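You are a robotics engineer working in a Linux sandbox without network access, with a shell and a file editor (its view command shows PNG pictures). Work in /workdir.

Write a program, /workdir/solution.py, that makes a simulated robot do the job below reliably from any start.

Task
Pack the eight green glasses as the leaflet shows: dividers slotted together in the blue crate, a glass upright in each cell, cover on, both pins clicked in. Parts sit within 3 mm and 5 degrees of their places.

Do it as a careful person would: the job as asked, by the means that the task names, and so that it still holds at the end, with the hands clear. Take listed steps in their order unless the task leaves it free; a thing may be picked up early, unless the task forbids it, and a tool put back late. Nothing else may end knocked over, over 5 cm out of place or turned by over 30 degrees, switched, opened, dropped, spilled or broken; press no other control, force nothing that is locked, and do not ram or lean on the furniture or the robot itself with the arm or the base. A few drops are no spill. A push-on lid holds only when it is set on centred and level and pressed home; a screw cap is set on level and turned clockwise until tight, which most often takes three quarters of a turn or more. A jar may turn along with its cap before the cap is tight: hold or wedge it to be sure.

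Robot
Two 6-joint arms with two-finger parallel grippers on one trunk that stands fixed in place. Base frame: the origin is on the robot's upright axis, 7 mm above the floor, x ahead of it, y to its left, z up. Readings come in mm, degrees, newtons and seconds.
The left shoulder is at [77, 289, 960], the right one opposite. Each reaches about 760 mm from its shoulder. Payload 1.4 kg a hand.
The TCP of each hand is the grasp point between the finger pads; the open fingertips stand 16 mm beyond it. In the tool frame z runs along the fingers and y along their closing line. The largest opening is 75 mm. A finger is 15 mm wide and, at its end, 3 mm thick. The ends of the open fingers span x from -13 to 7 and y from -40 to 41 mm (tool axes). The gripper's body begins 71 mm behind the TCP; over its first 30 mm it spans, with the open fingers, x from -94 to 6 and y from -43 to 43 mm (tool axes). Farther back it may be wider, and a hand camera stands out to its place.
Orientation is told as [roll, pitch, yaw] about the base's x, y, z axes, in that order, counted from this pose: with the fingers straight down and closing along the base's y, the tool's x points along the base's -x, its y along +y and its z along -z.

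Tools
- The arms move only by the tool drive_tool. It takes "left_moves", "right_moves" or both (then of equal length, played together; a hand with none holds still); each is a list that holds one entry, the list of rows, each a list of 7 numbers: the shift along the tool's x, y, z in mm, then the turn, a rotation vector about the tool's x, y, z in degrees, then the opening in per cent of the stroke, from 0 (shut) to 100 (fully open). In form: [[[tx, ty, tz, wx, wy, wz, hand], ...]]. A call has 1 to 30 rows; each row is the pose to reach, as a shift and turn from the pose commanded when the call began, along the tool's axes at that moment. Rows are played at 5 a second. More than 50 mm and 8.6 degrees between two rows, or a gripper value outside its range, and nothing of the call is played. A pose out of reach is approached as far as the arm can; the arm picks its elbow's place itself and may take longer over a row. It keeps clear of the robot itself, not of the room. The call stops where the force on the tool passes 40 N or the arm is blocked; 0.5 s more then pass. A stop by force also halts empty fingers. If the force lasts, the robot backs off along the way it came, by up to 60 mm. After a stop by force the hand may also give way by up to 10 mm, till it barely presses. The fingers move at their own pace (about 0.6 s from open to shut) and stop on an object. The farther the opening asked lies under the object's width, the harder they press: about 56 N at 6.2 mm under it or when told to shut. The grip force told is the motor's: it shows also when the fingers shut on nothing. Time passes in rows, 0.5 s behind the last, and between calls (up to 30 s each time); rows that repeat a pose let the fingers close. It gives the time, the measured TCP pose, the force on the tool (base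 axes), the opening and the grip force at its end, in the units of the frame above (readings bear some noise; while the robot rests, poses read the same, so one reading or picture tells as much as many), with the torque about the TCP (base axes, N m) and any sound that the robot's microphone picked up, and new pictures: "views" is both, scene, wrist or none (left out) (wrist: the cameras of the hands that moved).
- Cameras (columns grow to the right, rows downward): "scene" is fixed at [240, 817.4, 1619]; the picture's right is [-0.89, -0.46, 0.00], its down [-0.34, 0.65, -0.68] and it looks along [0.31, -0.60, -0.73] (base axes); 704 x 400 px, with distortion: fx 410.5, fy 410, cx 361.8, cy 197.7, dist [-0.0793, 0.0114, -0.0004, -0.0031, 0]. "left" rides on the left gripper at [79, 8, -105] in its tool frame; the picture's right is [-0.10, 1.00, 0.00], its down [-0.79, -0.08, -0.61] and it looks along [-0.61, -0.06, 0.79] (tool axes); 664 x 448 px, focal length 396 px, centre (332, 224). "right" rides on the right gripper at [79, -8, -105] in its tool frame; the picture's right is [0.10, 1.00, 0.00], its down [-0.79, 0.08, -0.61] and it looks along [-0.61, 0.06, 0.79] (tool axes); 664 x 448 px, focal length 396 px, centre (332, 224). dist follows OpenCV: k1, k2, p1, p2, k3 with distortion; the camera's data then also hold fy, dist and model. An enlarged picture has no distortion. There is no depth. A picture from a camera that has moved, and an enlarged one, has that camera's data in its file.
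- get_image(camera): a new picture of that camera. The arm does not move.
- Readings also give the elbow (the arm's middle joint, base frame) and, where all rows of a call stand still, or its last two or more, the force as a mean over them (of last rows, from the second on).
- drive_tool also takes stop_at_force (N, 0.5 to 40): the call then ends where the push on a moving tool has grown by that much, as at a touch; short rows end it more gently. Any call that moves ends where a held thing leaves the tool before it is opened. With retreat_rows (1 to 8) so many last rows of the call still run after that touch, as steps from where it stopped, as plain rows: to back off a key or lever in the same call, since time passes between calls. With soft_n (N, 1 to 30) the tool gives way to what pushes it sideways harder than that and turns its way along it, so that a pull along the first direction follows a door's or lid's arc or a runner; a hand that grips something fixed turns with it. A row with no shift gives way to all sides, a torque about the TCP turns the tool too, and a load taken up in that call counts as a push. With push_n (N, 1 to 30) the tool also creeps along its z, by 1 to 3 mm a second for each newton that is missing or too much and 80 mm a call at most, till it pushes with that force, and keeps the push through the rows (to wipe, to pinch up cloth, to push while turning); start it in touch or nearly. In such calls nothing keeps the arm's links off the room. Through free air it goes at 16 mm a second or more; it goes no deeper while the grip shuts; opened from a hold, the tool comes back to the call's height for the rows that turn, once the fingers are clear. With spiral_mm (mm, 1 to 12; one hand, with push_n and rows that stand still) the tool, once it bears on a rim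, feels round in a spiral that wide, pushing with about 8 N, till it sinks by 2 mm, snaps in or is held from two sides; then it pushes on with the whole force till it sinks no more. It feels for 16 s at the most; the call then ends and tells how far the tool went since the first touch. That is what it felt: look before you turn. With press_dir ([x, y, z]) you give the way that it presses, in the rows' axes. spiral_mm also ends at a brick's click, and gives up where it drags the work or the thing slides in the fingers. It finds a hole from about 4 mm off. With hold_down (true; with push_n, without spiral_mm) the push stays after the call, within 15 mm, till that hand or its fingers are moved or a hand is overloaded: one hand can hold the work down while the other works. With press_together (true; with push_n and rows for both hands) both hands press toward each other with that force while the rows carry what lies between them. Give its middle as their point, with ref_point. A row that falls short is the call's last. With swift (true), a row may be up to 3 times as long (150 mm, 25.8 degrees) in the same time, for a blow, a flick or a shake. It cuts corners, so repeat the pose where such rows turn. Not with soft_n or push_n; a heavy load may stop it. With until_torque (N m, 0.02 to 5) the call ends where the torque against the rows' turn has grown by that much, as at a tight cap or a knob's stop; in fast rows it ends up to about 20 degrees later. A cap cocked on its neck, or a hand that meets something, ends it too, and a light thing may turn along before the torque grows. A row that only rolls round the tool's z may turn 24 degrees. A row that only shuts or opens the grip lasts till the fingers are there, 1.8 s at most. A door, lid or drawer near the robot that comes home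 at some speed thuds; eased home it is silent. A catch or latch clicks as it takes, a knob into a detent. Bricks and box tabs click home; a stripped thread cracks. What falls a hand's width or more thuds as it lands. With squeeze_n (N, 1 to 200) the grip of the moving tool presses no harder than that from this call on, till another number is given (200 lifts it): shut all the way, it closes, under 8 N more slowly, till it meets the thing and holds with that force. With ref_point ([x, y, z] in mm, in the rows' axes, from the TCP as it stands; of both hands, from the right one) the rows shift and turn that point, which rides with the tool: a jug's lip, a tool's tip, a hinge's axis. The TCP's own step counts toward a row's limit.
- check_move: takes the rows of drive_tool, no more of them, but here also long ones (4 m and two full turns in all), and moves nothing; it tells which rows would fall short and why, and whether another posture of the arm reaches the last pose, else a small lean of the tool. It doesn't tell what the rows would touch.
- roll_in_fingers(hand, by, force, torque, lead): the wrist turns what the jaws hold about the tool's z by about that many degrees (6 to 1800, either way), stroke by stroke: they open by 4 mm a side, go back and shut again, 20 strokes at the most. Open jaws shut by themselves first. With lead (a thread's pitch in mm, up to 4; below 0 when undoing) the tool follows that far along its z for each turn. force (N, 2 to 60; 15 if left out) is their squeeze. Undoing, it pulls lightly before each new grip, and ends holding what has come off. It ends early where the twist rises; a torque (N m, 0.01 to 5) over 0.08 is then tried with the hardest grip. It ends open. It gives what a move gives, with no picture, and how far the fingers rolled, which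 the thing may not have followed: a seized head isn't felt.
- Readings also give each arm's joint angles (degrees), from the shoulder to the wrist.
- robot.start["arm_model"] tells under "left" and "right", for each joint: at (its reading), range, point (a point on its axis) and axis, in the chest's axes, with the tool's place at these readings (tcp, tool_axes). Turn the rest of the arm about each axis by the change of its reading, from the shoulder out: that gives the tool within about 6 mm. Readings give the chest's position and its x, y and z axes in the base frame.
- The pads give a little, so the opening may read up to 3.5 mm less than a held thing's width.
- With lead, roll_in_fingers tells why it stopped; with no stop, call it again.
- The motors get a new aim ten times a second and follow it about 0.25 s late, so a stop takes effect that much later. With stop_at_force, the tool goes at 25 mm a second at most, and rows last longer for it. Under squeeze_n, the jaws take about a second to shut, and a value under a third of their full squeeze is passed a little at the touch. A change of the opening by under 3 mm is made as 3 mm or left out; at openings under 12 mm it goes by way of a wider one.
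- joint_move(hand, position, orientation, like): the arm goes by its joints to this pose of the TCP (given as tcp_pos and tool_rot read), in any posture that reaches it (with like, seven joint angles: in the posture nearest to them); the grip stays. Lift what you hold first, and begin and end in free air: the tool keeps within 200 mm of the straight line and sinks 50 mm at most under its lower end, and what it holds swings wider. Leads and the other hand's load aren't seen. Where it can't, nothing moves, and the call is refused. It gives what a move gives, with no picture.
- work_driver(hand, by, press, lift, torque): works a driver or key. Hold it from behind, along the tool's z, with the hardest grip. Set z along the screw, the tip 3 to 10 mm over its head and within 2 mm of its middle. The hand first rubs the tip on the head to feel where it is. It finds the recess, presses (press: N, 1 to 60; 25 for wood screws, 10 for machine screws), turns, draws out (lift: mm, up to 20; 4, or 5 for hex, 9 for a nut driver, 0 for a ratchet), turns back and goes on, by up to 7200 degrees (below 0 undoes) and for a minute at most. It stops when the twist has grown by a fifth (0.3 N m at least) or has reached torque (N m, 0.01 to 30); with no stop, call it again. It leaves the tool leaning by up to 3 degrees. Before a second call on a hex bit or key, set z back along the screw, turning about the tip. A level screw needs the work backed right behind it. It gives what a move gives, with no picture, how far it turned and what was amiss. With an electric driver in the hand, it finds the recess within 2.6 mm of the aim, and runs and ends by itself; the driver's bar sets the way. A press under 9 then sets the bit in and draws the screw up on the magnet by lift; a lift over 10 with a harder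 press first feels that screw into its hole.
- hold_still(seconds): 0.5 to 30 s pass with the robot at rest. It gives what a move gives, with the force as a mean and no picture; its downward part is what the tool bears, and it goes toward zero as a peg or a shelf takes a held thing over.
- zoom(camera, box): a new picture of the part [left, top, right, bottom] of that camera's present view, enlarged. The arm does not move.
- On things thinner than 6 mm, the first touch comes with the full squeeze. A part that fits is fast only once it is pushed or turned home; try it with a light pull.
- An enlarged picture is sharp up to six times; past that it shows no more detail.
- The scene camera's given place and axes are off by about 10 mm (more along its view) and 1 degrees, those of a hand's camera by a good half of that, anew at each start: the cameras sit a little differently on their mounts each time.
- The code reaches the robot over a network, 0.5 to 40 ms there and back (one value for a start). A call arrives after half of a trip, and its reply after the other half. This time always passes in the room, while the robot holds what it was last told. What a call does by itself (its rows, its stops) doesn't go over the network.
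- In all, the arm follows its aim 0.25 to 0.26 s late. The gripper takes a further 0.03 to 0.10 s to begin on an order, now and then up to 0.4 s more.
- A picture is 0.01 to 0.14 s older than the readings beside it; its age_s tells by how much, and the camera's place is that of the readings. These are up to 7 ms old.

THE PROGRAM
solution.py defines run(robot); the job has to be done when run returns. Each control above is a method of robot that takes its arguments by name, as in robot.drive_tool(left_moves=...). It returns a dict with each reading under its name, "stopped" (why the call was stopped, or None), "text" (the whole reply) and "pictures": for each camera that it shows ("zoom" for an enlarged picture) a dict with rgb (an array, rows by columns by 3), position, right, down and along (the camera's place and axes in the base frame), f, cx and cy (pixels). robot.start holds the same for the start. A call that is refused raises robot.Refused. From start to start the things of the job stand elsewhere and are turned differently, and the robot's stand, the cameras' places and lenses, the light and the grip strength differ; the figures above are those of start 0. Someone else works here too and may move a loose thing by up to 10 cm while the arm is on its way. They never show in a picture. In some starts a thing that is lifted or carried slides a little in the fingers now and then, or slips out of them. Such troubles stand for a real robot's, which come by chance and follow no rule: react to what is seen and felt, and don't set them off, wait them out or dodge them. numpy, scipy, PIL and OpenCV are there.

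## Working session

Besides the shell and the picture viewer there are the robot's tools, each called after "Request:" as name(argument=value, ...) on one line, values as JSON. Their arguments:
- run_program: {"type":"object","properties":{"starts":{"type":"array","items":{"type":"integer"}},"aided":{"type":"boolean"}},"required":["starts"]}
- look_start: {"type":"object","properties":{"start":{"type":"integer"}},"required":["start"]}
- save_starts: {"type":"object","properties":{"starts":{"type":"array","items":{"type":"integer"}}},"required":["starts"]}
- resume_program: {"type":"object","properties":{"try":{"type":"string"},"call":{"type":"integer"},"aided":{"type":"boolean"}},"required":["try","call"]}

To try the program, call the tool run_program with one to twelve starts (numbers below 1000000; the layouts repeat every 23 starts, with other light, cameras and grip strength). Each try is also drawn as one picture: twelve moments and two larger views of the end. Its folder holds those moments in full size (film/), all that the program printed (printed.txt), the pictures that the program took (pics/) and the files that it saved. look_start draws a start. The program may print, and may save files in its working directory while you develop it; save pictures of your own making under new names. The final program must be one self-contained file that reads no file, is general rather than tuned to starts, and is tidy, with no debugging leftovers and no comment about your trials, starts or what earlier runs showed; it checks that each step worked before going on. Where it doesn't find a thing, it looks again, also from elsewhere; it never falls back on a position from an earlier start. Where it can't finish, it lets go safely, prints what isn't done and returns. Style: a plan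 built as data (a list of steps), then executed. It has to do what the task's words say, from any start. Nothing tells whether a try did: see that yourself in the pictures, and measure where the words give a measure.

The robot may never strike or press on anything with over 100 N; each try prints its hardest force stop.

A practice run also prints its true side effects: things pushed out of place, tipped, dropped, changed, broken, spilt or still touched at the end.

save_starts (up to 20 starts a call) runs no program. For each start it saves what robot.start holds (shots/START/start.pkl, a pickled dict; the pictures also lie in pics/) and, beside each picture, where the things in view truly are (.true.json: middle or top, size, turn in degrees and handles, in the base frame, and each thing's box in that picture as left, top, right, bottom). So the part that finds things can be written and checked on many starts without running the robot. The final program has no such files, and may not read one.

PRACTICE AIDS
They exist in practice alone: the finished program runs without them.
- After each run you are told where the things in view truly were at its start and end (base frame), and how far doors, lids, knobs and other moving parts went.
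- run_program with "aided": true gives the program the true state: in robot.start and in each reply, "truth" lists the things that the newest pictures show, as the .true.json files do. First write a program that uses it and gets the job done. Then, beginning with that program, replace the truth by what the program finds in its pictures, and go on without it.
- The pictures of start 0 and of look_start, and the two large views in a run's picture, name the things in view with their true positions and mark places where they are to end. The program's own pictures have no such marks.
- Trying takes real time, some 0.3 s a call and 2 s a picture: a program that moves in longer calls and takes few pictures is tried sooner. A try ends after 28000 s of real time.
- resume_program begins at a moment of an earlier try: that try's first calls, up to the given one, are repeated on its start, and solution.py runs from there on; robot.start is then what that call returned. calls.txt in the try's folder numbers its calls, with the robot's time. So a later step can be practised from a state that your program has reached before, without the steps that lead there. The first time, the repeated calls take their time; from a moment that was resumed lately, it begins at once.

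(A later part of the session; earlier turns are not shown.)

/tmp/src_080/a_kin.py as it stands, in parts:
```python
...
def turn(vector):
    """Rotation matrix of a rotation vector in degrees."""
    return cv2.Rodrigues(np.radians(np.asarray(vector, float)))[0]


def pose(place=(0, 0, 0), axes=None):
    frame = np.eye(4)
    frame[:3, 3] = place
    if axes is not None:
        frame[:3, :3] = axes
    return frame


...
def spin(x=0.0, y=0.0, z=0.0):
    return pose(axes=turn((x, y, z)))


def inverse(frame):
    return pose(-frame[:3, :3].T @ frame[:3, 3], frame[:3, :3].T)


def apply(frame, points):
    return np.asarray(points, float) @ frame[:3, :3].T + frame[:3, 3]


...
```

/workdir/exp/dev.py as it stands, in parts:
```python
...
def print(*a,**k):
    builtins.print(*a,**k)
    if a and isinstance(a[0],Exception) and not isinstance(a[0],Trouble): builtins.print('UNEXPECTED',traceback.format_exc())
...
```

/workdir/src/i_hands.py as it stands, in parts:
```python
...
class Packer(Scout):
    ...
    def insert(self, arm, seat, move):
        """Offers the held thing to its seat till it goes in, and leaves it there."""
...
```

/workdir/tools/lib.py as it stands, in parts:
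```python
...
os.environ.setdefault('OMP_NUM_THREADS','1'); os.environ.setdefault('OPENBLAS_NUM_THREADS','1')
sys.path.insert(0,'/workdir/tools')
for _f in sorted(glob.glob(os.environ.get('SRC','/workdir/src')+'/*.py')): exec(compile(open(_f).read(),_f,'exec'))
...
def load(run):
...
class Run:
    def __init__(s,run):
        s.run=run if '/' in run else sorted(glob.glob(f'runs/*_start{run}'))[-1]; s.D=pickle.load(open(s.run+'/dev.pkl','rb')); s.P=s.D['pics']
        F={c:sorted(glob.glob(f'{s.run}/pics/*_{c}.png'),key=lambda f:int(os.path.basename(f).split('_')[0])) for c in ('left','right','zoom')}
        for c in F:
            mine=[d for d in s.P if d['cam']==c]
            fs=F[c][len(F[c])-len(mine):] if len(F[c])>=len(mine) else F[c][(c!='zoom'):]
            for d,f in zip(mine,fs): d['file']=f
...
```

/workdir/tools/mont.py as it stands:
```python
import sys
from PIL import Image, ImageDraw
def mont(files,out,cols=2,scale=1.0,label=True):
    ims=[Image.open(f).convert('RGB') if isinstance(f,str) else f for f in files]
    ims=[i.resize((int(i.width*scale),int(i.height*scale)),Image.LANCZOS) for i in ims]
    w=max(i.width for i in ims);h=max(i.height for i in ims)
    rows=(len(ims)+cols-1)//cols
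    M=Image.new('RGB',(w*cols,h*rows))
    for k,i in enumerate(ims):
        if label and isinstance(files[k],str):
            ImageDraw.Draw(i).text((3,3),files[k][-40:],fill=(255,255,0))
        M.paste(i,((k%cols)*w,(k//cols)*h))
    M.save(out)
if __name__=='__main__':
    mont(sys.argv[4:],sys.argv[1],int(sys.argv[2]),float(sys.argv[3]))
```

Request:
run_program(starts=[128,152,160,162,172,215,222,223,224,225,226,227], aided=true)

```text
start 128: the program ran to its end; ended at 1525 s after 1261 calls; force stops 0; side effects: none; picture: runs/102_start128/film.png
truly, at the start (base frame, mm): blue glass crate middle [484.0, 236.0, 754.0], turned 149.0 degrees; long divider middle [420.0, 583.0, 759.0], turned 15.0 degrees; short divider middle [482.0, 643.0, 759.0], turned 15.0 degrees; short divider middle [336.0, 605.0, 759.0], turned 15.0 degrees; short divider middle [398.0, 665.0, 759.0], turned 15.0 degrees; green dessert glass middle [596.0, 2.0, 772.0], turned -79.0 degrees; green dessert glass middle [632.0, -68.0, 772.0], turned 55.0 degrees; green dessert glass middle [627.0, -155.0, 772.0], turned -79.0 degrees; green dessert glass middle [526.0, 10.0, 772.0], turned 27.0 degrees; green dessert glass middle [551.0, -87.0, 772.0], turned 21.0 degrees; green dessert glass middle [549.0, -171.0, 772.0], turned -79.0 degrees; green dessert glass middle [410.0, 1.0, 772.0], turned 38.0 degrees; green dessert glass middle [433.0, -93.0, 772.0], turned -170.0 degrees; clear crate cover middle [444.0, 490.0, 772.0], turned 15.0 degrees; red locking pin middle [395.0, -195.0, 743.0], turned 130.0 degrees; red locking pin middle [431.0, -194.0, 761.0], turned -79.0 degrees
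truly, at the end (base frame, mm): blue glass crate middle [375.0, 209.0, 754.0], turned 102.0 degrees; long divider middle [375.0, 209.0, 755.0], turned -77.0 degrees; short divider middle [389.0, 146.0, 755.0], turned 13.0 degrees; short divider middle [361.0, 271.0, 755.0], turned 12.0 degrees; short divider middle [375.0, 208.0, 755.0], turned 13.0 degrees; green dessert glass middle [338.0, 233.0, 768.0], turned -44.0 degrees; green dessert glass middle [410.0, 183.0, 768.0], turned 90.0 degrees; green dessert glass middle [423.0, 121.0, 768.0], turned -38.0 degrees; green dessert glass middle [399.0, 247.0, 768.0], turned 53.0 degrees; green dessert glass middle [353.0, 172.0, 768.0], turned 53.0 degrees; green dessert glass middle [366.0, 109.0, 768.0], turned -39.0 degrees; green dessert glass middle [326.0, 295.0, 768.0], turned 127.0 degrees; green dessert glass middle [384.0, 309.0, 768.0], turned -153.0 degrees; clear crate cover middle [375.0, 209.0, 800.0], turned -77.0 degrees; red locking pin middle [407.0, 60.0, 777.0], turned -52.0 degrees; red locking pin middle [342.0, 358.0, 777.0], turned -76.0 degrees

start 152: the program ran to its end; ended at 1326 s after 1123 calls; force stops 0; side effects: none; picture: runs/102_start152/film.png
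truly, at the start (base frame, mm): blue glass crate middle [425.0, 174.0, 754.0], turned 117.0 degrees; long divider middle [403.0, 535.0, 759.0], turned 12.0 degrees; short divider middle [468.0, 592.0, 759.0], turned 12.0 degrees; short divider middle [321.0, 561.0, 759.0], turned 12.0 degrees; short divider middle [386.0, 617.0, 759.0], turned 12.0 degrees; green dessert glass middle [614.0, -34.0, 772.0], turned -77.0 degrees; green dessert glass middle [632.0, -112.0, 772.0], turned -77.0 degrees; green dessert glass middle [650.0, -190.0, 772.0], turned -77.0 degrees; green dessert glass middle [536.0, -53.0, 772.0], turned -77.0 degrees; green dessert glass middle [554.0, -131.0, 772.0], turned -77.0 degrees; green dessert glass middle [572.0, -208.0, 772.0], turned -77.0 degrees; green dessert glass middle [458.0, -71.0, 772.0], turned -77.0 degrees; green dessert glass middle [386.0, -127.0, 769.0], turned -156.0 degrees; clear crate cover middle [423.0, 441.0, 771.0], turned 12.0 degrees; red locking pin middle [525.0, -246.0, 748.0], turned -71.0 degrees; red locking pin middle [481.0, -140.0, 748.0], turned 155.0 degrees
truly, at the end (base frame, mm): blue glass crate middle [422.0, 173.0, 754.0], turned 116.0 degrees; long divider middle [421.0, 172.0, 755.0], turned -64.0 degrees; short divider middle [393.0, 230.0, 755.0], turned 26.0 degrees; short divider middle [449.0, 115.0, 755.0], turned 26.0 degrees; short divider middle [422.0, 173.0, 755.0], turned 26.0 degrees; green dessert glass middle [463.0, 157.0, 768.0], turned -66.0 degrees; green dessert glass middle [381.0, 189.0, 768.0], turned -23.0 degrees; green dessert glass middle [492.0, 101.0, 768.0], turned -36.0 degrees; green dessert glass middle [434.0, 215.0, 768.0], turned -50.0 degrees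; green dessert glass middle [409.0, 131.0, 768.0], turned -32.0 degrees; green dessert glass middle [437.0, 72.0, 768.0], turned -31.0 degrees; green dessert glass middle [405.0, 272.0, 768.0], turned -51.0 degrees; green dessert glass middle [354.0, 246.0, 768.0], turned -137.0 degrees; clear crate cover middle [422.0, 173.0, 799.0], turned -64.0 degrees; red locking pin middle [489.0, 36.0, 777.0], turned -108.0 degrees; red locking pin middle [355.0, 310.0, 776.0], turned 94.0 degrees

start 160: the program ran to its end; ended at 1495 s after 1253 calls; force stops 0; side effects: none; picture: runs/102_start160/film.png
truly, at the start (base frame, mm): blue glass crate middle [503.0, 66.0, 763.0], turned 85.0 degrees; long divider middle [461.0, 441.0, 768.0], turned 8.0 degrees; short divider middle [529.0, 493.0, 768.0], turned 8.0 degrees; short divider middle [381.0, 471.0, 768.0], turned 8.0 degrees; short divider middle [449.0, 524.0, 768.0], turned 8.0 degrees; green dessert glass middle [638.0, -170.0, 781.0], turned -159.0 degrees; green dessert glass middle [643.0, -240.0, 781.0], turned -83.0 degrees; green dessert glass middle [710.0, -336.0, 778.0], turned -119.0 degrees; green dessert glass middle [554.0, -170.0, 781.0], turned -83.0 degrees; green dessert glass middle [563.0, -250.0, 781.0], turned -83.0 degrees; green dessert glass middle [573.0, -338.0, 781.0], turned -159.0 degrees; green dessert glass middle [441.0, -178.0, 781.0], turned -173.0 degrees; green dessert glass middle [495.0, -235.0, 781.0], turned 179.0 degrees; clear crate cover middle [476.0, 346.0, 781.0], turned 8.0 degrees; red locking pin middle [361.0, -306.0, 750.0], turned -1.0 degrees; red locking pin middle [421.0, -231.0, 758.0], turned -167.0 degrees
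truly, at the end (base frame, mm): blue glass crate middle [502.0, 66.0, 763.0], turned 85.0 degrees; long divider middle [502.0, 66.0, 764.0], turned -96.0 degrees; short divider middle [496.0, 2.0, 764.0], turned -5.0 degrees; short divider middle [502.0, 66.0, 764.0], turned -5.0 degrees; green dessert glass middle [534.0, 95.0, 777.0], turned -136.0 degrees; green dessert glass middle [475.0, 101.0, 777.0], turned -47.0 degrees; green dessert glass middle [542.0, 158.0, 777.0], turned -67.0 degrees; green dessert glass middle [469.0, 36.0, 777.0], turned -65.0 degrees; green dessert glass middle [521.0, -31.0, 777.0], turned -51.0 degrees; green dessert glass middle [529.0, 32.0, 777.0], turned -125.0 degrees; green dessert glass middle [481.0, 164.0, 777.0], turned -169.0 degrees; green dessert glass middle [461.0, -26.0, 777.0], turned -153.0 degrees; clear crate cover middle [503.0, 65.0, 809.0], turned -95.0 degrees; red locking pin middle [488.0, -86.0, 785.0], turned -144.0 degrees; divider board middle [466.0, 411.0, 750.0], turned -82.0 degrees

start 162: the program ran to its end; ended at 1376 s after 1158 calls; force stops 0; side effects: none; picture: runs/102_start162/film.png
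truly, at the start (base frame, mm): blue glass crate middle [477.0, -85.0, 755.0], turned 0.0 degrees; long divider middle [543.0, 263.0, 760.0], turned -7.0 degrees; short divider middle [622.0, 296.0, 760.0], turned -7.0 degrees; short divider middle [473.0, 313.0, 760.0], turned -7.0 degrees; short divider middle [553.0, 346.0, 760.0], turned -7.0 degrees; green dessert glass middle [560.0, -362.0, 773.0], turned -97.0 degrees; green dessert glass middle [584.0, -269.0, 765.0], turned 145.0 degrees; green dessert glass middle [536.0, -539.0, 773.0], turned 131.0 degrees; green dessert glass middle [461.0, -257.0, 765.0], turned 115.0 degrees; green dessert glass middle [482.0, -379.0, 773.0], turned -119.0 degrees; green dessert glass middle [451.0, -517.0, 773.0], turned -2.0 degrees; green dessert glass middle [401.0, -343.0, 773.0], turned -97.0 degrees; green dessert glass middle [392.0, -423.0, 773.0], turned -97.0 degrees; clear crate cover middle [517.0, 118.0, 772.0], turned 5.0 degrees; red locking pin middle [316.0, -344.0, 743.0], turned 169.0 degrees; glass board middle [457.0, -430.0, 744.0], turned -97.0 degrees
truly, at the end (base frame, mm): blue glass crate middle [421.0, -139.0, 755.0], turned 49.0 degrees; long divider middle [420.0, -139.0, 756.0], turned 49.0 degrees; short divider middle [463.0, -91.0, 756.0], turned -41.0 degrees; green dessert glass middle [454.0, -52.0, 769.0], turned -77.0 degrees; green dessert glass middle [462.0, -137.0, 769.0], turned 141.0 degrees; green dessert glass middle [501.0, -92.0, 769.0], turned 163.0 degrees; green dessert glass middle [336.0, -186.0, 769.0], turned 105.0 degrees; green dessert glass middle [379.0, -227.0, 769.0], turned -100.0 degrees; green dessert glass middle [414.0, -101.0, 769.0], turned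 23.0 degrees; green dessert glass middle [421.0, -182.0, 769.0], turned -93.0 degrees; green dessert glass middle [375.0, -144.0, 769.0], turned 15.0 degrees; clear crate cover middle [422.0, -139.0, 800.0], turned 49.0 degrees; red locking pin middle [320.0, -253.0, 777.0], turned -102.0 degrees; red locking pin middle [521.0, -25.0, 777.0], turned -112.0 degrees; glass board middle [457.0, -430.0, 744.0], turned -97.0 degrees

start 172: the program ran to its end; ended at 1640 s after 1407 calls; force stops 0; side effects: none; picture: runs/102_start172/film.png
truly, at the start (base frame, mm): blue glass crate middle [513.0, 107.0, 756.0], turned 171.0 degrees; long divider middle [441.0, 444.0, 761.0], turned 16.0 degrees; short divider middle [501.0, 505.0, 761.0], turned 16.0 degrees; short divider middle [357.0, 463.0, 761.0], turned 16.0 degrees; short divider middle [418.0, 524.0, 761.0], turned 16.0 degrees; green dessert glass middle [597.0, -62.0, 766.0], turned -62.0 degrees; green dessert glass middle [683.0, -255.0, 774.0], turned -80.0 degrees; green dessert glass middle [727.0, -116.0, 771.0], turned -147.0 degrees; green dessert glass middle [594.0, -143.0, 774.0], turned -78.0 degrees; green dessert glass middle [611.0, -221.0, 774.0], turned -78.0 degrees; green dessert glass middle [457.0, -275.0, 772.0], turned 90.0 degrees; green dessert glass middle [456.0, -166.0, 774.0], turned 14.0 degrees; green dessert glass middle [532.0, -238.0, 774.0], turned -78.0 degrees; clear crate cover middle [468.0, 352.0, 774.0], turned 16.0 degrees; red locking pin middle [514.0, -143.0, 751.0], turned -23.0 degrees; red locking pin middle [469.0, -363.0, 743.0], turned -146.0 degrees
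truly, at the end (base frame, mm): blue glass crate middle [442.0, 60.0, 756.0], turned 96.0 degrees; long divider middle [442.0, 59.0, 757.0], turned -84.0 degrees; short divider middle [435.0, 123.0, 757.0], turned 6.0 degrees; green dessert glass middle [404.0, 151.0, 770.0], turned -32.0 degrees; green dessert glass middle [469.0, 91.0, 770.0], turned -72.0 degrees; green dessert glass middle [464.0, 156.0, 770.0], turned -117.0 degrees; green dessert glass middle [409.0, 88.0, 770.0], turned -60.0 degrees; green dessert glass middle [475.0, 30.0, 770.0], turned -45.0 degrees; green dessert glass middle [421.0, -38.0, 770.0], turned 43.0 degrees; green dessert glass middle [415.0, 25.0, 770.0], turned 42.0 degrees; green dessert glass middle [481.0, -33.0, 770.0], turned -39.0 degrees; clear crate cover middle [442.0, 60.0, 802.0], turned -84.0 degrees; red locking pin middle [459.0, -92.0, 779.0], turned -94.0 degrees; red locking pin middle [426.0, 211.0, 778.0], turned 158.0 degrees; divider board middle [449.0, 415.0, 743.0], turned -74.0 degrees

start 215: the program ran to its end; ended at 1990 s after 1606 calls; force stops 0; side effects: none; picture: runs/102_start215/film.png
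truly, at the start (base frame, mm): blue glass crate middle [398.0, 163.0, 771.0], turned 7.0 degrees; long divider middle [318.0, 538.0, 776.0], turned 11.0 degrees; short divider middle [383.0, 594.0, 776.0], turned 11.0 degrees; short divider middle [236.0, 565.0, 776.0], turned 11.0 degrees; short divider middle [302.0, 621.0, 776.0], turned 11.0 degrees; green dessert glass middle [554.0, -34.0, 789.0], turned -75.0 degrees; green dessert glass middle [574.0, -111.0, 789.0], turned -75.0 degrees; green dessert glass middle [563.0, -222.0, 789.0], turned 131.0 degrees; green dessert glass middle [476.0, -54.0, 789.0], turned -75.0 degrees; green dessert glass middle [497.0, -131.0, 789.0], turned -75.0 degrees; green dessert glass middle [427.0, -146.0, 789.0], turned -39.0 degrees; green dessert glass middle [399.0, -74.0, 789.0], turned -75.0 degrees; green dessert glass middle [333.0, -150.0, 786.0], turned -106.0 degrees; clear crate cover middle [337.0, 444.0, 788.0], turned 11.0 degrees; red locking pin middle [496.0, -237.0, 765.0], turned -58.0 degrees; red locking pin middle [323.0, -80.0, 764.0], turned -140.0 degrees
truly, at the end (base frame, mm): blue glass crate middle [357.0, 162.0, 771.0], turned -89.0 degrees; long divider middle [357.0, 163.0, 772.0], turned -89.0 degrees; short divider middle [356.0, 227.0, 772.0], turned 1.0 degrees; short divider middle [357.0, 163.0, 772.0], turned 1.0 degrees; short divider middle [358.0, 99.0, 772.0], turned 1.0 degrees; green dessert glass middle [327.0, 192.0, 785.0], turned -62.0 degrees; green dessert glass middle [327.0, 256.0, 785.0], turned -16.0 degrees; green dessert glass middle [327.0, 130.0, 785.0], turned 166.0 degrees; green dessert glass middle [387.0, 193.0, 785.0], turned -74.0 degrees;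 green dessert glass middle [327.0, 67.0, 785.0], turned -57.0 degrees; green dessert glass middle [388.0, 68.0, 785.0], turned -23.0 degrees; green dessert glass middle [386.0, 257.0, 785.0], turned 8.0 degrees; green dessert glass middle [388.0, 132.0, 785.0], turned 3.0 degrees; clear crate cover middle [356.0, 163.0, 816.0], turned -89.0 degrees; red locking pin middle [359.0, 10.0, 793.0], turned -148.0 degrees; red locking pin middle [355.0, 315.0, 793.0], turned 83.0 degrees

start 222: the program ran to its end; ended at 1605 s after 1312 calls; force stops 0; side effects: none; picture: runs/102_start222/film.png
truly, at the start (base frame, mm): blue glass crate middle [538.0, -241.0, 762.0], turned 144.0 degrees; long divider middle [614.0, 148.0, 767.0], turned -13.0 degrees; short divider middle [696.0, 172.0, 767.0], turned -13.0 degrees; short divider middle [550.0, 206.0, 767.0], turned -13.0 degrees; short divider middle [633.0, 230.0, 767.0], turned -13.0 degrees; green dessert glass middle [586.0, -461.0, 781.0], turned -103.0 degrees; green dessert glass middle [568.0, -539.0, 781.0], turned -103.0 degrees; green dessert glass middle [409.0, -368.0, 778.0], turned -98.0 degrees; green dessert glass middle [515.0, -431.0, 781.0], turned -157.0 degrees; green dessert glass middle [490.0, -520.0, 781.0], turned -103.0 degrees; green dessert glass middle [472.0, -598.0, 781.0], turned -103.0 degrees; green dessert glass middle [316.0, -545.0, 778.0], turned -78.0 degrees; green dessert glass middle [412.0, -502.0, 781.0], turned -103.0 degrees; clear crate cover middle [592.0, 54.0, 780.0], turned -13.0 degrees; red locking pin middle [310.0, -481.0, 749.0], turned 16.0 degrees; glass board middle [475.0, -517.0, 752.0], turned -103.0 degrees
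truly, at the end (base frame, mm): blue glass crate middle [440.0, -162.0, 762.0], turned -103.0 degrees; long divider middle [440.0, -162.0, 763.0], turned -103.0 degrees; short divider middle [455.0, -99.0, 763.0], turned -13.0 degrees; green dessert glass middle [490.0, -76.0, 777.0], turned -60.0 degrees; green dessert glass middle [475.0, -139.0, 777.0], turned -50.0 degrees; green dessert glass middle [430.0, -64.0, 777.0], turned -143.0 degrees; green dessert glass middle [417.0, -124.0, 777.0], turned -118.0 degrees; green dessert glass middle [448.0, -261.0, 777.0], turned -133.0 degrees; green dessert glass middle [460.0, -201.0, 777.0], turned -36.0 degrees; green dessert glass middle [389.0, -246.0, 777.0], turned -125.0 degrees; green dessert glass middle [404.0, -185.0, 777.0], turned -44.0 degrees; clear crate cover middle [441.0, -162.0, 808.0], turned -103.0 degrees; red locking pin middle [406.0, -311.0, 785.0], turned -96.0 degrees; red locking pin middle [475.0, -13.0, 784.0], turned 94.0 degrees; glass board middle [475.0, -517.0, 752.0], turned -103.0 degrees

start 223: the program ran to its end; ended at 1382 s after 1192 calls; force stops 0; side effects: none; picture: runs/102_start223/film.png
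truly, at the start (base frame, mm): blue glass crate middle [422.0, 201.0, 759.0], turned -33.0 degrees; long divider middle [365.0, 566.0, 764.0], turned 17.0 degrees; short divider middle [424.0, 629.0, 764.0], turned 17.0 degrees; short divider middle [280.0, 584.0, 764.0], turned 17.0 degrees; short divider middle [339.0, 647.0, 764.0], turned 17.0 degrees; green dessert glass middle [595.0, -14.0, 777.0], turned -82.0 degrees; green dessert glass middle [606.0, -94.0, 777.0], turned -82.0 degrees; green dessert glass middle [638.0, -161.0, 777.0], turned -95.0 degrees; green dessert glass middle [516.0, -26.0, 777.0], turned -82.0 degrees; green dessert glass middle [527.0, -105.0, 777.0], turned -82.0 degrees; green dessert glass middle [375.0, -65.0, 777.0], turned 0.0 degrees; green dessert glass middle [437.0, -37.0, 777.0], turned -82.0 degrees; green dessert glass middle [402.0, -169.0, 777.0], turned 7.0 degrees; clear crate cover middle [393.0, 475.0, 776.0], turned 17.0 degrees; red locking pin middle [479.0, -193.0, 766.0], turned -82.0 degrees; red locking pin middle [577.0, -182.0, 754.0], turned -75.0 degrees
truly, at the end (base frame, mm): blue glass crate middle [357.0, 170.0, 759.0], turned -74.0 degrees; long divider middle [357.0, 170.0, 760.0], turned -74.0 degrees; short divider middle [375.0, 109.0, 760.0], turned 16.0 degrees; short divider middle [340.0, 231.0, 760.0], turned 16.0 degrees; short divider middle [357.0, 170.0, 760.0], turned 16.0 degrees; green dessert glass middle [397.0, 152.0, 773.0], turned -50.0 degrees; green dessert glass middle [417.0, 90.0, 773.0], turned -46.0 degrees; green dessert glass middle [303.0, 255.0, 773.0], turned -41.0 degrees; green dessert glass middle [340.0, 134.0, 773.0], turned -52.0 degrees; green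 dessert glass middle [320.0, 195.0, 773.0], turned -111.0 degrees; green dessert glass middle [360.0, 268.0, 773.0], turned 29.0 degrees; green dessert glass middle [378.0, 210.0, 773.0], turned -67.0 degrees; green dessert glass middle [359.0, 71.0, 773.0], turned 52.0 degrees; clear crate cover middle [357.0, 169.0, 804.0], turned -74.0 degrees; red locking pin middle [314.0, 316.0, 781.0], turned -90.0 degrees; divider board middle [374.0, 538.0, 746.0], turned -73.0 degrees

start 224: the program ran to its end; ended at 1365 s after 1140 calls; force stops 0; side effects: none; picture: runs/102_start224/film.png
truly, at the start (base frame, mm): blue glass crate middle [482.0, -47.0, 753.0], turned 129.0 degrees; long divider middle [493.0, 349.0, 758.0], turned 0.0 degrees; short divider middle [569.0, 390.0, 758.0], turned 0.0 degrees; short divider middle [419.0, 392.0, 758.0], turned 0.0 degrees; short divider middle [494.0, 433.0, 758.0], turned 0.0 degrees; green dessert glass middle [620.0, -283.0, 771.0], turned -72.0 degrees; green dessert glass middle [626.0, -352.0, 771.0], turned -83.0 degrees; green dessert glass middle [652.0, -429.0, 771.0], turned -116.0 degrees; green dessert glass middle [537.0, -282.0, 771.0], turned -83.0 degrees; green dessert glass middle [547.0, -361.0, 771.0], turned -83.0 degrees; green dessert glass middle [556.0, -441.0, 771.0], turned -83.0 degrees; green dessert glass middle [419.0, -301.0, 771.0], turned 89.0 degrees; green dessert glass middle [467.0, -370.0, 771.0], turned -83.0 degrees; clear crate cover middle [493.0, 253.0, 771.0], turned 0.0 degrees; red locking pin middle [501.0, -424.0, 748.0], turned 135.0 degrees; red locking pin middle [402.0, -416.0, 748.0], turned 169.0 degrees
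truly, at the end (base frame, mm): blue glass crate middle [437.0, -41.0, 753.0], turned 88.0 degrees; long divider middle [436.0, -41.0, 754.0], turned -92.0 degrees; short divider middle [438.0, 23.0, 754.0], turned -2.0 degrees; green dessert glass middle [410.0, 56.0, 767.0], turned -35.0 degrees; green dessert glass middle [466.0, -10.0, 767.0], turned -45.0 degrees; green dessert glass middle [470.0, 53.0, 767.0], turned -65.0 degrees; green dessert glass middle [405.0, -6.0, 767.0], turned -39.0 degrees; clear crate cover middle [437.0, -41.0, 799.0], turned -92.0 degrees; red locking pin middle [441.0, 111.0, 775.0], turned 59.0 degrees

start 225: the program ran to its end; ended at 1502 s after 1220 calls; force stops 0; side effects: none; picture: runs/102_start225/film.png
truly, at the start (base frame, mm): blue glass crate middle [463.0, 153.0, 757.0], turned -1.0 degrees; long divider middle [381.0, 513.0, 762.0], turned 15.0 degrees; short divider middle [442.0, 573.0, 762.0], turned 15.0 degrees; short divider middle [297.0, 534.0, 762.0], turned 15.0 degrees; short divider middle [359.0, 594.0, 762.0], turned 15.0 degrees; green dessert glass middle [624.0, 0.0, 772.0], turned 0.0 degrees; green dessert glass middle [631.0, -138.0, 775.0], turned -78.0 degrees; green dessert glass middle [705.0, -216.0, 772.0], turned 47.0 degrees; green dessert glass middle [524.0, -61.0, 775.0], turned 179.0 degrees; green dessert glass middle [560.0, -139.0, 775.0], turned 123.0 degrees; green dessert glass middle [593.0, -244.0, 775.0], turned 31.0 degrees; green dessert glass middle [390.0, -53.0, 772.0], turned -154.0 degrees; green dessert glass middle [475.0, -172.0, 775.0], turned -78.0 degrees; clear crate cover middle [405.0, 420.0, 775.0], turned 15.0 degrees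; red locking pin middle [426.0, -116.0, 752.0], turned 119.0 degrees; red locking pin middle [434.0, -222.0, 752.0], turned -67.0 degrees
truly, at the end (base frame, mm): blue glass crate middle [460.0, 147.0, 757.0], turned -78.0 degrees; long divider middle [460.0, 147.0, 758.0], turned -78.0 degrees; short divider middle [460.0, 147.0, 758.0], turned 12.0 degrees; short divider middle [446.0, 209.0, 758.0], turned 12.0 degrees; short divider middle [473.0, 84.0, 758.0], turned 12.0 degrees; green dessert glass middle [497.0, 122.0, 771.0], turned 19.0 degrees; green dessert glass middle [422.0, 171.0, 771.0], turned -31.0 degrees; green dessert glass middle [483.0, 184.0, 771.0], turned 45.0 degrees; green dessert glass middle [469.0, 247.0, 771.0], turned -164.0 degrees; green dessert glass middle [436.0, 108.0, 771.0], turned 155.0 degrees; green dessert glass middle [509.0, 59.0, 771.0], turned 82.0 degrees; green dessert glass middle [411.0, 235.0, 771.0], turned -20.0 degrees; green dessert glass middle [450.0, 45.0, 771.0], turned -46.0 degrees; clear crate cover middle [459.0, 147.0, 803.0], turned -78.0 degrees; red locking pin middle [491.0, -2.0, 780.0], turned -67.0 degrees; red locking pin middle [428.0, 297.0, 779.0], turned 112.0 degrees

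start 226: the program ran to its end; ended at 1340 s after 1163 calls; force stops 0; side effects: none; picture: runs/102_start226/film.png
truly, at the start (base frame, mm): blue glass crate middle [427.0, 33.0, 766.0], turned -177.0 degrees; long divider middle [444.0, 381.0, 771.0], turned 6.0 degrees; short divider middle [514.0, 431.0, 771.0], turned 6.0 degrees; short divider middle [365.0, 415.0, 771.0], turned 6.0 degrees; short divider middle [435.0, 465.0, 771.0], turned 6.0 degrees; green dessert glass middle [575.0, -231.0, 784.0], turned -167.0 degrees; green dessert glass middle [557.0, -156.0, 776.0], turned 12.0 degrees; green dessert glass middle [575.0, -399.0, 784.0], turned 107.0 degrees; green dessert glass middle [478.0, -222.0, 784.0], turned 128.0 degrees; green dessert glass middle [479.0, -316.0, 784.0], turned -87.0 degrees; green dessert glass middle [482.0, -395.0, 784.0], turned -87.0 degrees; green dessert glass middle [332.0, -185.0, 780.0], turned 61.0 degrees; green dessert glass middle [360.0, -312.0, 784.0], turned -81.0 degrees; clear crate cover middle [454.0, 286.0, 783.0], turned 6.0 degrees; red locking pin middle [331.0, -258.0, 761.0], turned -132.0 degrees; red locking pin middle [264.0, -402.0, 753.0], turned -164.0 degrees
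truly, at the end (base frame, mm): blue glass crate middle [410.0, 26.0, 766.0], turned 92.0 degrees; long divider middle [409.0, 27.0, 767.0], turned -88.0 degrees; short divider middle [411.0, -37.0, 767.0], turned 2.0 degrees; short divider middle [409.0, 27.0, 767.0], turned 2.0 degrees; short divider middle [407.0, 90.0, 767.0], turned 2.0 degrees; green dessert glass middle [381.0, 117.0, 780.0], turned -134.0 degrees; green dessert glass middle [440.0, -4.0, 780.0], turned 38.0 degrees; green dessert glass middle [439.0, 59.0, 780.0], turned 158.0 degrees; green dessert glass middle [442.0, -66.0, 780.0], turned 163.0 degrees; green dessert glass middle [379.0, 58.0, 780.0], turned -46.0 degrees; green dessert glass middle [379.0, -5.0, 780.0], turned -33.0 degrees; green dessert glass middle [441.0, 120.0, 780.0], turned 104.0 degrees; green dessert glass middle [382.0, -68.0, 780.0], turned -115.0 degrees; clear crate cover middle [409.0, 26.0, 811.0], turned -88.0 degrees; red locking pin middle [413.0, -126.0, 789.0], turned -60.0 degrees; red locking pin middle [405.0, 179.0, 788.0], turned 136.0 degrees

start 227: the program ran to its end; ended at 1386 s after 1181 calls; force stops 0; side effects: none; picture: runs/102_start227/film.png
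truly, at the start (base frame, mm): blue glass crate middle [528.0, 39.0, 770.0], turned 166.0 degrees; long divider middle [511.0, 403.0, 775.0], turned 5.0 degrees; short divider middle [583.0, 450.0, 775.0], turned 5.0 degrees; short divider middle [505.0, 486.0, 775.0], turned 5.0 degrees; green dessert glass middle [657.0, -174.0, 788.0], turned -33.0 degrees; green dessert glass middle [654.0, -271.0, 788.0], turned -83.0 degrees; green dessert glass middle [664.0, -350.0, 788.0], turned -83.0 degrees; green dessert glass middle [574.0, -201.0, 788.0], turned -142.0 degrees; green dessert glass middle [575.0, -280.0, 788.0], turned -83.0 degrees; green dessert glass middle [570.0, -385.0, 788.0], turned -99.0 degrees; green dessert glass middle [445.0, -187.0, 788.0], turned -123.0 degrees; green dessert glass middle [495.0, -290.0, 788.0], turned -83.0 degrees; clear crate cover middle [483.0, 269.0, 788.0], turned -170.0 degrees; red locking pin middle [433.0, -273.0, 765.0], turned -102.0 degrees; red locking pin middle [465.0, -374.0, 777.0], turned -83.0 degrees; glass board middle [560.0, -282.0, 760.0], turned -83.0 degrees
truly, at the end (base frame, mm): blue glass crate middle [496.0, 15.0, 770.0], turned 105.0 degrees; long divider middle [496.0, 15.0, 771.0], turned -75.0 degrees; short divider middle [513.0, -47.0, 771.0], turned 15.0 degrees; short divider middle [479.0, 77.0, 771.0], turned 15.0 degrees; short divider middle [496.0, 15.0, 771.0], turned 15.0 degrees; green dessert glass middle [533.0, -11.0, 784.0], turned -22.0 degrees; green dessert glass middle [495.0, 107.0, 784.0], turned -36.0 degrees; green dessert glass middle [516.0, 50.0, 784.0], turned -29.0 degrees; green dessert glass middle [455.0, 33.0, 784.0], turned -101.0 degrees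; green dessert glass middle [438.0, 95.0, 784.0], turned -47.0 degrees; green dessert glass middle [550.0, -68.0, 784.0], turned -33.0 degrees; green dessert glass middle [475.0, -24.0, 784.0], turned -89.0 degrees; green dessert glass middle [493.0, -81.0, 784.0], turned -116.0 degrees; clear crate cover middle [497.0, 15.0, 816.0], turned 105.0 degrees; red locking pin middle [455.0, 162.0, 793.0], turned 86.0 degrees; red locking pin middle [536.0, -132.0, 792.0], turned -154.0 degrees
```

```bash
cd /workdir; python3 tools/t_cyc.py 102 | cut -c1-200; python3 tools/fin.py 102;  python3 tools/s.py 102 | sed 's/stopped in row [0-9]* (\(left\|right\) hand): the held thing left th[^>]*/SLIP/g; s/!!!!!!*/!/g' | cut -c1-420
```

```text
102_start128 2
102_start152 2
102_start160 2
   743 p8 left h -0.9 [-2.5, -0.3, 8.0] pin [0. 0. 4.] 1 8 
102_start162 2
   806 p0 right h -3.2 [0.1, -1.1, 0.4] pin [-1.  2.  2.] 2 8 (-3,-1):6,-2 (-3,1):4,-2 (3,-1):-2,-1 (3,1):-2,-1 (-1,-1):6,0 (1,1):-3,0
   1079 close left h -11.7 [-0.6, 0.8, 1.9] pin [-0.  3.  4.] 2 7 (-3,1):2,2 (-3,-1):2,2
102_start172 2
   1019 p4 right h -1.4 [0.7, -0.4, 3.6] pin [ 0. -2.  4.] 4 8 (-3,-1):3,1 (-1,1):3,1 (-3,1):3,2
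102_start215 2
   1101 close right h 4.7 [-0.6, -0.8, 0.7] pin [1. 0. 4.] 2 8 (-1,-1):3,0 (-3,-1):3,0 (-3,1):3,1
102_start222 2
   975 p8 right h -14.8 [0.0, -2.0, 8.2] pin [ 1. -1.  6.] 3 8 (-1,1):1,-2 (-3,-1):1,-2 (-1,-1):-2,0 (3,-1):-4,-2 (1,-1):-2,0
102_start223 2
   829 close left h -0.1 [0.9, -0.2, -1.0] pin [ 2. -2.  4.] 3 7 (-1,-1):4,-1 (-1,1):3,-1 (1,1):3,-1
   852 open left h 0.1 [0.2, 1.0, 0.3] pin [ 0. -1.  6.] 2 7 (-1,-1):-2,-2 (-3,-1):0,-2 (3,1):-2,-2 (1,1):-1,-2 (3,-1):-3,-1
102_start224 2
   650 p0 right h 1.6 [-0.3, 0.8, 0.3] pin [ 1. -1.  2.] 0 8 (-3,-1):0,2 (-3,1):1,2
   674 p8 right h -2.0 [-4.1, 0.2, 8.5] pin [-0.  1.  2.] 7 8 
   676 p0 right h 0.5 [-3.3, 0.1, 0.9] pin [-0. -1.  2.] 7 8 (3,1):0,-3 (1,1):0,-2 (3,-1):0,-2 (1,-1):-1,-2
102_start225 2
102_start226 2
   653 down left h 2.7 [2.1, 0.9, 0.2] pin [-0.  0.  4.] 2 8 (-3,-1):2,1 (3,-1):-2,0 (-3,1):3,1
102_start227 2
   748 close right h 1.2 [0.7, 1.4, 1.9] pin [ 0. -3.  8.] 2 8 (1,1):2,-2 (-3,1):4,-3 (-1,1):3,-1 (-3,-1):5,-3 (3,1):2,-2 (3,-1):-2,-2
   778 p4 right h -5.2 [-2.6, -0.2, 3.3] pin [ 0. -1.  6.] 1 8 (-3,1):4,2 (-1,1):6,1 (-3,-1):-2,1 (3,1):-3,1 (3,-1):-2,2
{'down': (1, 372), 'p4': (2, 372), 'p8': (3, 370), 'p0': (3, 370), 'open': (1, 370), 'close': (4, 370), 'p8*': (0, 14), 'p0*': (0, 14), 'open*': (0, 14), 'close*': (0, 14), 'down*': (0, 12), 'p4*': (0
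102_start128 lo 0.0/0/0 | sh 1.0/0/0 | gl 1.7/0/0 | co 0.0/0/0 | pi 1.3/1/0 0.3/1/2
102_start152 lo 1.4/0/0 | sh 1.2/0/0 | gl 1.9/0/0 | co 0.0/0/0 | pi 0.2/1/0 0.2/0/1
102_start160 lo 0.0/0/0 | sh 0.9/0/0 | gl 2.9/0/0 | co 1.4/0/0 | pi 1.7/1/0 0.7/0/0
102_start162 lo 1.0/0/0 | sh 1.1/0/1 | gl 9.0/0/0 | co 1.0/0/0 | pi 1.4/0/0 1.0/0/2
102_start172 lo 1.0/0/0 | sh 0.7/0/0 | gl 4.0/0/0 | co 0.0/0/0 | pi 1.2/1/0 0.6/0/2
102_start215 lo 1.0/0/0 | sh 1.0/0/0 | gl 2.3/0/0 | co 1.4/0/0 | pi 0.8/0/0 0.9/0/0
102_start222 lo 0.0/0/0 | sh 0.9/0/0 | gl 3.3/0/0 | co 1.0/0/0 | pi 0.6/1/0 0.9/0/0
102_start223 lo 0.0/0/0 | sh 0.8/0/0 | gl 6.2/0/0 | co 1.0/0/0 | pi 1.1/0/0 1.1/0/3
102_start224 lo 1.0/0/0 | sh 1.2/0/0 | gl 5.9/0/0 | co 0.0/0/0 | pi 0.4/1/0 1.4/0/0
102_start225 lo 0.0/0/0 | sh 0.9/0/0 | gl 2.3/0/0 | co 1.0/0/0 | pi 0.7/1/0 1.0/0/0
102_start226 lo 1.4/0/0 | sh 1.6/0/0 | gl 5.8/0/0 | co 1.0/0/0 | pi 0.8/0/0 2.3/0/2
102_start227 lo 0.0/0/0 | sh 0.5/0/0 | gl 9.9/0/0 | co 1.0/0/0 | pi 0.6/0/0 1.6/0/2
128: @ Lcr0>@ Llo5~F..G.@ Lsh5. Lsh5. Lsh15.@ Lgl10. Rgl20. Lgl25. Rgl25. Lgl25 <c449p133 SLIP> <c449p133 the left arm was stopped: SLIP> Lgl25. Rgl30. Rgl35. Rgl35.@ Lco5.@ Lpi40!!.! push!!!*! Rpi14> Rpi32!.! push!!!*!@ [1525s p232 cpu 54] 
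152:  Llo5.@ Lsh5. Lsh5. Lsh5.@ Lgl10. Lgl25. Rgl25. Rgl25. Lgl35. Rgl35. Rgl40. Rgl40.@ Lco5.@ Rpi3> Rpi31!.!!!!*! Rpi2> Lpi32!!.! push!!!!*!@ [1326s p206 cpu 37] 
160:  Llo5.@ Lsh5. Lsh5. Lsh10.@ Rgl15. Rgl20. Rgl25. Rgl30 <c343p107 the glass is not between the fingers> Lgl35. Lgl20. Rgl30. Rgl35. Rgl40. Rgl53> Lgl15.@ Lco10..@ Rpi3> Lpi32!.! push!!*! Rpi32!.! push!!!!*! Lco14@ [1495s p234 cpu 44] 
162: @ Rcr0>@ Llo20.@@ Rcr0>@ Lsh20. Lsh20. Lsh25.@ Rgl0. Rgl5. Rgl15. Rgl10. Rgl10 <c403p129 the glass is not where it was> Rgl10. Rgl15. Rgl20. Rgl20.@ Rco40.@ Rpi12!!.! push!!!*! Rpi2> Lpi32!.! push!!*!@ [1376s p220 cpu 44] 
172: @ Lcr0>@ Llo5.@ Lsh5. Lsh5. Lsh5.@ Rgl15. Rgl18. Rgl15. Rgl25 <c381p121 SLIP> <c381p121 the right arm was stopped: SLIP> Rgl25. Rgl25. Rgl35. Rgl40. Rgl60> Rgl35.@ Lco5.......@ Rpi32!.! push!!!*! Rpi2> Lpi38 <c1096p237 the hand does not get down to the pin> Lpi37 <c1111p239 the hand does not get down to the pin> Lpi41!!.! push!!!!*!@ [1640s p255 cpu 62] 
215: @ Lcr0>@ Llo5.@ Lsh5. Lsh5. Lsh5.@ Rgl15. Rgl15. Lgl15. Rgl20. Lgl13 <c405p124 SLIP> <c405p124 the left arm was stopped: SLIP> Lgl25 <c424p128 SLIP> <c424p128 the left arm was stopped: SLIP> Lgl25. Rgl25....... Lgl1. Rgl25. Lgl0. Rgl30@@.@@.@@@@. Lgl0.@ Lco0.@ Rpi2> Rpi33!!.! push!!*! Lpi2> Lpi32!.! push!!!*!@ [1990s p294 cpu 77] 
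222: @ Rcr10>@ Llo35~F..@@ Rcr0>@ Lsh35~F.~F.G.@ Rcr0>@ Lsh20~T. Lsh35.@ Rgl10. Rgl9. Rgl15. Rgl10. Rgl4. Rgl15. Rgl25. Rgl25.@ Lco45@.@ Rpi32!.! push!!!*! Rpi20> Lpi14> Lpi32!.! push!!!*!@ [1605s p250 cpu 67] 
223: @ Lcr0>@ Llo5.@ Lsh5. Lsh5. Lsh10~F..@ Rgl15. Lgl15. Rgl15. Lgl1. Lgl16. Rgl20. Rgl30. Rgl35. Rgl35.@ Lco5.@ Lpi46!!.! push!!!*! Rpi32!.! push!!!*!@ [1382s p227 cpu 54] 
224: @ Rcr0>@ Llo5.@ Lsh5. Lsh5. Lsh20.@ Rgl5. Rgl10. Rgl5. Rgl15. Rgl20. Rgl25. Rgl30. Rgl35.@ Lco15.@ Rpi28> Rpi31.!*!! Rpi2> Lpi32!.! push!!*!@ [1365s p211 cpu 45] 
225: @ Lcr0>@ Llo5.@ Lsh5. Lsh5. Lsh1.@ Lgl10. Rgl20 <c275p92 the glass is not where it was> Rgl20. Rgl25. Lgl30. Rgl30. Rgl35. Lgl43. Rgl49@@.@@.@@.@ Lco5.@ Rpi32!.! push!!!*! Rpi2> Lpi32!.! push!!*!@ [1502s p236 cpu 66] 
226: @ Lcr0>@ Llo5~F..@ Lsh5. Lsh5. Lsh10.@ Rgl5. Rgl15. Rgl15. Rgl15. Lgl29. Rgl20. Rgl20. Rgl20.@ Lco5.@ Rpi2> Lpi31!.! push!!*! Rpi33!!.!@ <c1121p211 the crate is not to be seen> push!!!*!@ [1340s p226 cpu 54] 
227: @ Lcr20>@ Llo10.@ Lsh5. Lsh10. Lsh35~T.@ Rgl10. Rgl15. Rgl20. Rgl25. Rgl25. Rgl35. Rgl35. Rgl35..@ Lco20.@ Rpi15!!.! push!!!!*! Rpi2> Lpi32!.! push!!!*!@ [1386s p211 cpu 41] 
```

```bash
cd /workdir && cat > /tmp/t.py <<'EOF'
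import sys; sys.path.insert(0,'/workdir/tools')
from lib import *
rows=[]
for d in sorted(glob.glob('runs/102*')):
    D=pickle.load(open(d+'/dev.pkl','rb')); C=D['cycles']; line=''
    for a,b in zip(C,C[1:]):
        if b['phase']=='start': print(d[-3:],a['hand'][0],line); line=''; continue
        get=lambda c,w:[t for t in c['truth'] if w in t['name']]
        if not get(a,'blue glass') or not get(b,'blue glass'): continue
        def rel(c):
            k=get(c,'blue glass')[0]; F=inverse(pose(k['centre'],turn((0,0,get(a,'blue glass')[0]['yaw'])))); F=spin(z=0 if apply(F,c['tool'][:3,3])[0]>0 else 180)@F
            return F,[apply(F,t['centre'])[:2] for t in get(c,'dessert')]
        (F,A),(G,B)=rel(a),rel(b); mv=[(x,y-x) for x in A for y in B if np.linalg.norm(x-y)<20]
        pin=lambda b:min(get(b,'pin') or [dict(centre=[0,0,0],tilt=0)],key=lambda t:np.linalg.norm(t['centre']-b['tool'][:3,3]))
        big=bool(mv and np.ptp([m[0] for _,m in mv])>2.6); t=pin(b)['tilt'] if np.linalg.norm(pin(b)['centre']-b['tool'][:3,3])<50 else -1
        line+=('[%s]' if big else '%s')%('?' if t<0 else min(int(t),9))
        if big: print('   crate',np.subtract(get(b,'blue glass')[0]['centre'],get(a,'blue glass')[0]['centre']),get(b,'blue glass')[0]['yaw']-get(a,'blue glass')[0]['yaw'],'cover',[ (apply(H,get(c,'cover')[0]['centre']).round(0),get(c,'cover')[0]['tilt']) for H,c in((F,a),(G,b))],'pin',[(apply(H,pin(c)['centre'])-[152.4,0,22.5]).round(0) for H,c in((F,a),(G,b))],'hand',(F[:3,:3]@(b['tool']-a['tool'])[:3,3]).round(1))
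    print(d[-3:],a['hand'][0],line)
EOF
python3 /tmp/t.py
```

```text
128 l 211111111111111111111111111111111111111112222111111112111111111111111111122221111111111111111111
128 r 332322222222222224444426666636666648888859999999999999999999999999999999999999999999999999999999
152 r 111113223312333211112212222112222214444415545514444414444414444415555515444414444414444515555514
152 l 444445544434444444444434444444333333333221111111111111111001111111211111211112211111211111211111
160 l 111113333324333324433322322223333323332222222222222221100001000001111112232223222223322323332223
160 r 222221122221111111111111111112222111100002111002222222212222222223322223322325555525555524444434
   crate [-1. -1.  0.] 1.0 cover [(array([ 0.,  0., 45.]), 0), (array([ 0.,  1., 45.]), 0)] pin [array([1., 0., 2.]), array([-1.,  2.,  2.])] hand [-1.1 -1.3  1.2]
162 r 111111111111111111111111111111111111111111122111111111111111111111111111111[2]21222221111111111111
   crate [-1. -3.  0.] 1.0 cover [(array([ 0.,  0., 45.]), 0), (array([-1., -1., 45.]), 0)] pin [array([-0.,  1.,  4.]), array([-0.,  3.,  4.])] hand [-1.1  0.4  0.2]
162 l 11111111111111111121111221222112222222222222222111111111111121111111111[2]222223332222232223322221
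   crate [0. 0. 0.] 0.0 cover [(array([ 1., -0., 46.]), 0), (array([-0., -1., 46.]), 0)] pin [array([ 0., -2.,  4.]), array([ 0., -2.,  4.])] hand [ 0.3 -0.1 -1.2]
172 r 0001122212221121122222222222222222222222233333332233333233333333344444333444344444443[4]4444444435
172 l 000003333336666646655648777859999969999999999999999999999999999999999999999999999999999999999999
   crate [0. 2. 0.] 0.0 cover [(array([-1.,  0., 45.]), 0), (array([-0., -1., 45.]), 0)] pin [array([-0., -1.,  4.]), array([1., 0., 4.])] hand [-1.1  0.3 -0.9]
215 r 22232211122[2]222221111001000111011111111111111112222221222111222211122111222111111111111111111111
215 l 211222222222222222222222222220110000110002221111221112322221111111211111211112332223443333433333
   crate [1. 0. 0.] 0.0 cover [(array([-0.,  0., 46.]), 0), (array([-0.,  0., 46.]), 0)] pin [array([0., 0., 6.]), array([ 1., -1.,  6.])] hand [ 0.2  0.3 -1.8]
222 r 22222222222322222212222333332333322333332222222222222222111121111222111333332443332333222333[3]323
222 l 111111111111111111111112222222222222222222222222222221211221111111111112221222222222222221111111
   crate [ 0. -2.  0.] -1.0 cover [(array([-1.,  1., 45.]), 0), (array([ 0.,  1., 45.]), 0)] pin [array([ 1., -1.,  4.]), array([ 2., -2.,  4.])] hand [-0.3 -0.3  0.1]
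   crate [-1. -1.  0.] 0.0 cover [(array([-0.,  0., 45.]), 0), (array([-1.,  0., 45.]), 0)] pin [array([2., 1., 6.]), array([ 0., -1.,  6.])] hand [-1.6 -0.5  0.3]
223 l 55553333333322222222222222222222222111111111111111111111111001011[3]2222222333[2]2222222222222222221
223 r 333332232222222221111111111111111112222222222222222434333335555534555534444445555535555535555534
224 r 211004599826677724798826778726666624455524444424444423333323333323332323333323332322222222222222
224 l 111111111111111111111111111001111112222222222222222221111110000000100001000110110000110002222112
225 r 111111111111111111111111111112112212111112222223333333333332233332222223322223333223333331221111
225 l 111110000111121112222223333324443423343323333322222223333322221112222222222222222222222113332223
   crate [0. 1. 0.] 0.0 cover [(array([ 1.,  1., 45.]), 0), (array([ 1., -0., 45.]), 0)] pin [array([-0.,  0.,  4.]), array([-0.,  0.,  4.])] hand [ 0.3 -0.   0.5]
226 l 333321111111[2]22223333223222222222223433222322112333223333323332223333323333413322223333323323322
226 r 111111111112222221111111111001222221222222222323333433444434444434444434444434444534555535555535
   crate [1. 7. 0.] -1.0 cover [(array([ 0.,  0., 46.]), 0), (array([-1.,  0., 46.]), 0)] pin [array([-0., -1.,  4.]), array([ 0., -3.,  8.])] hand [-5.9  0.8  5.3]
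   crate [ 0. -1.  0.] 0.0 cover [(array([-1.,  0., 46.]), 0), (array([ 0.,  0., 46.]), 0)] pin [array([ 0., -1.,  6.]), array([ 0., -1.,  6.])] hand [ 0.  -0.4 -1.1]
227 r 22222111111111111111111111111111111[2]2222222222211[1]1111111111111111111111111111111111111111100111
227 l 433333333333333322222222222222222222222222222222223223333333333333333333334333333333333333333322
```

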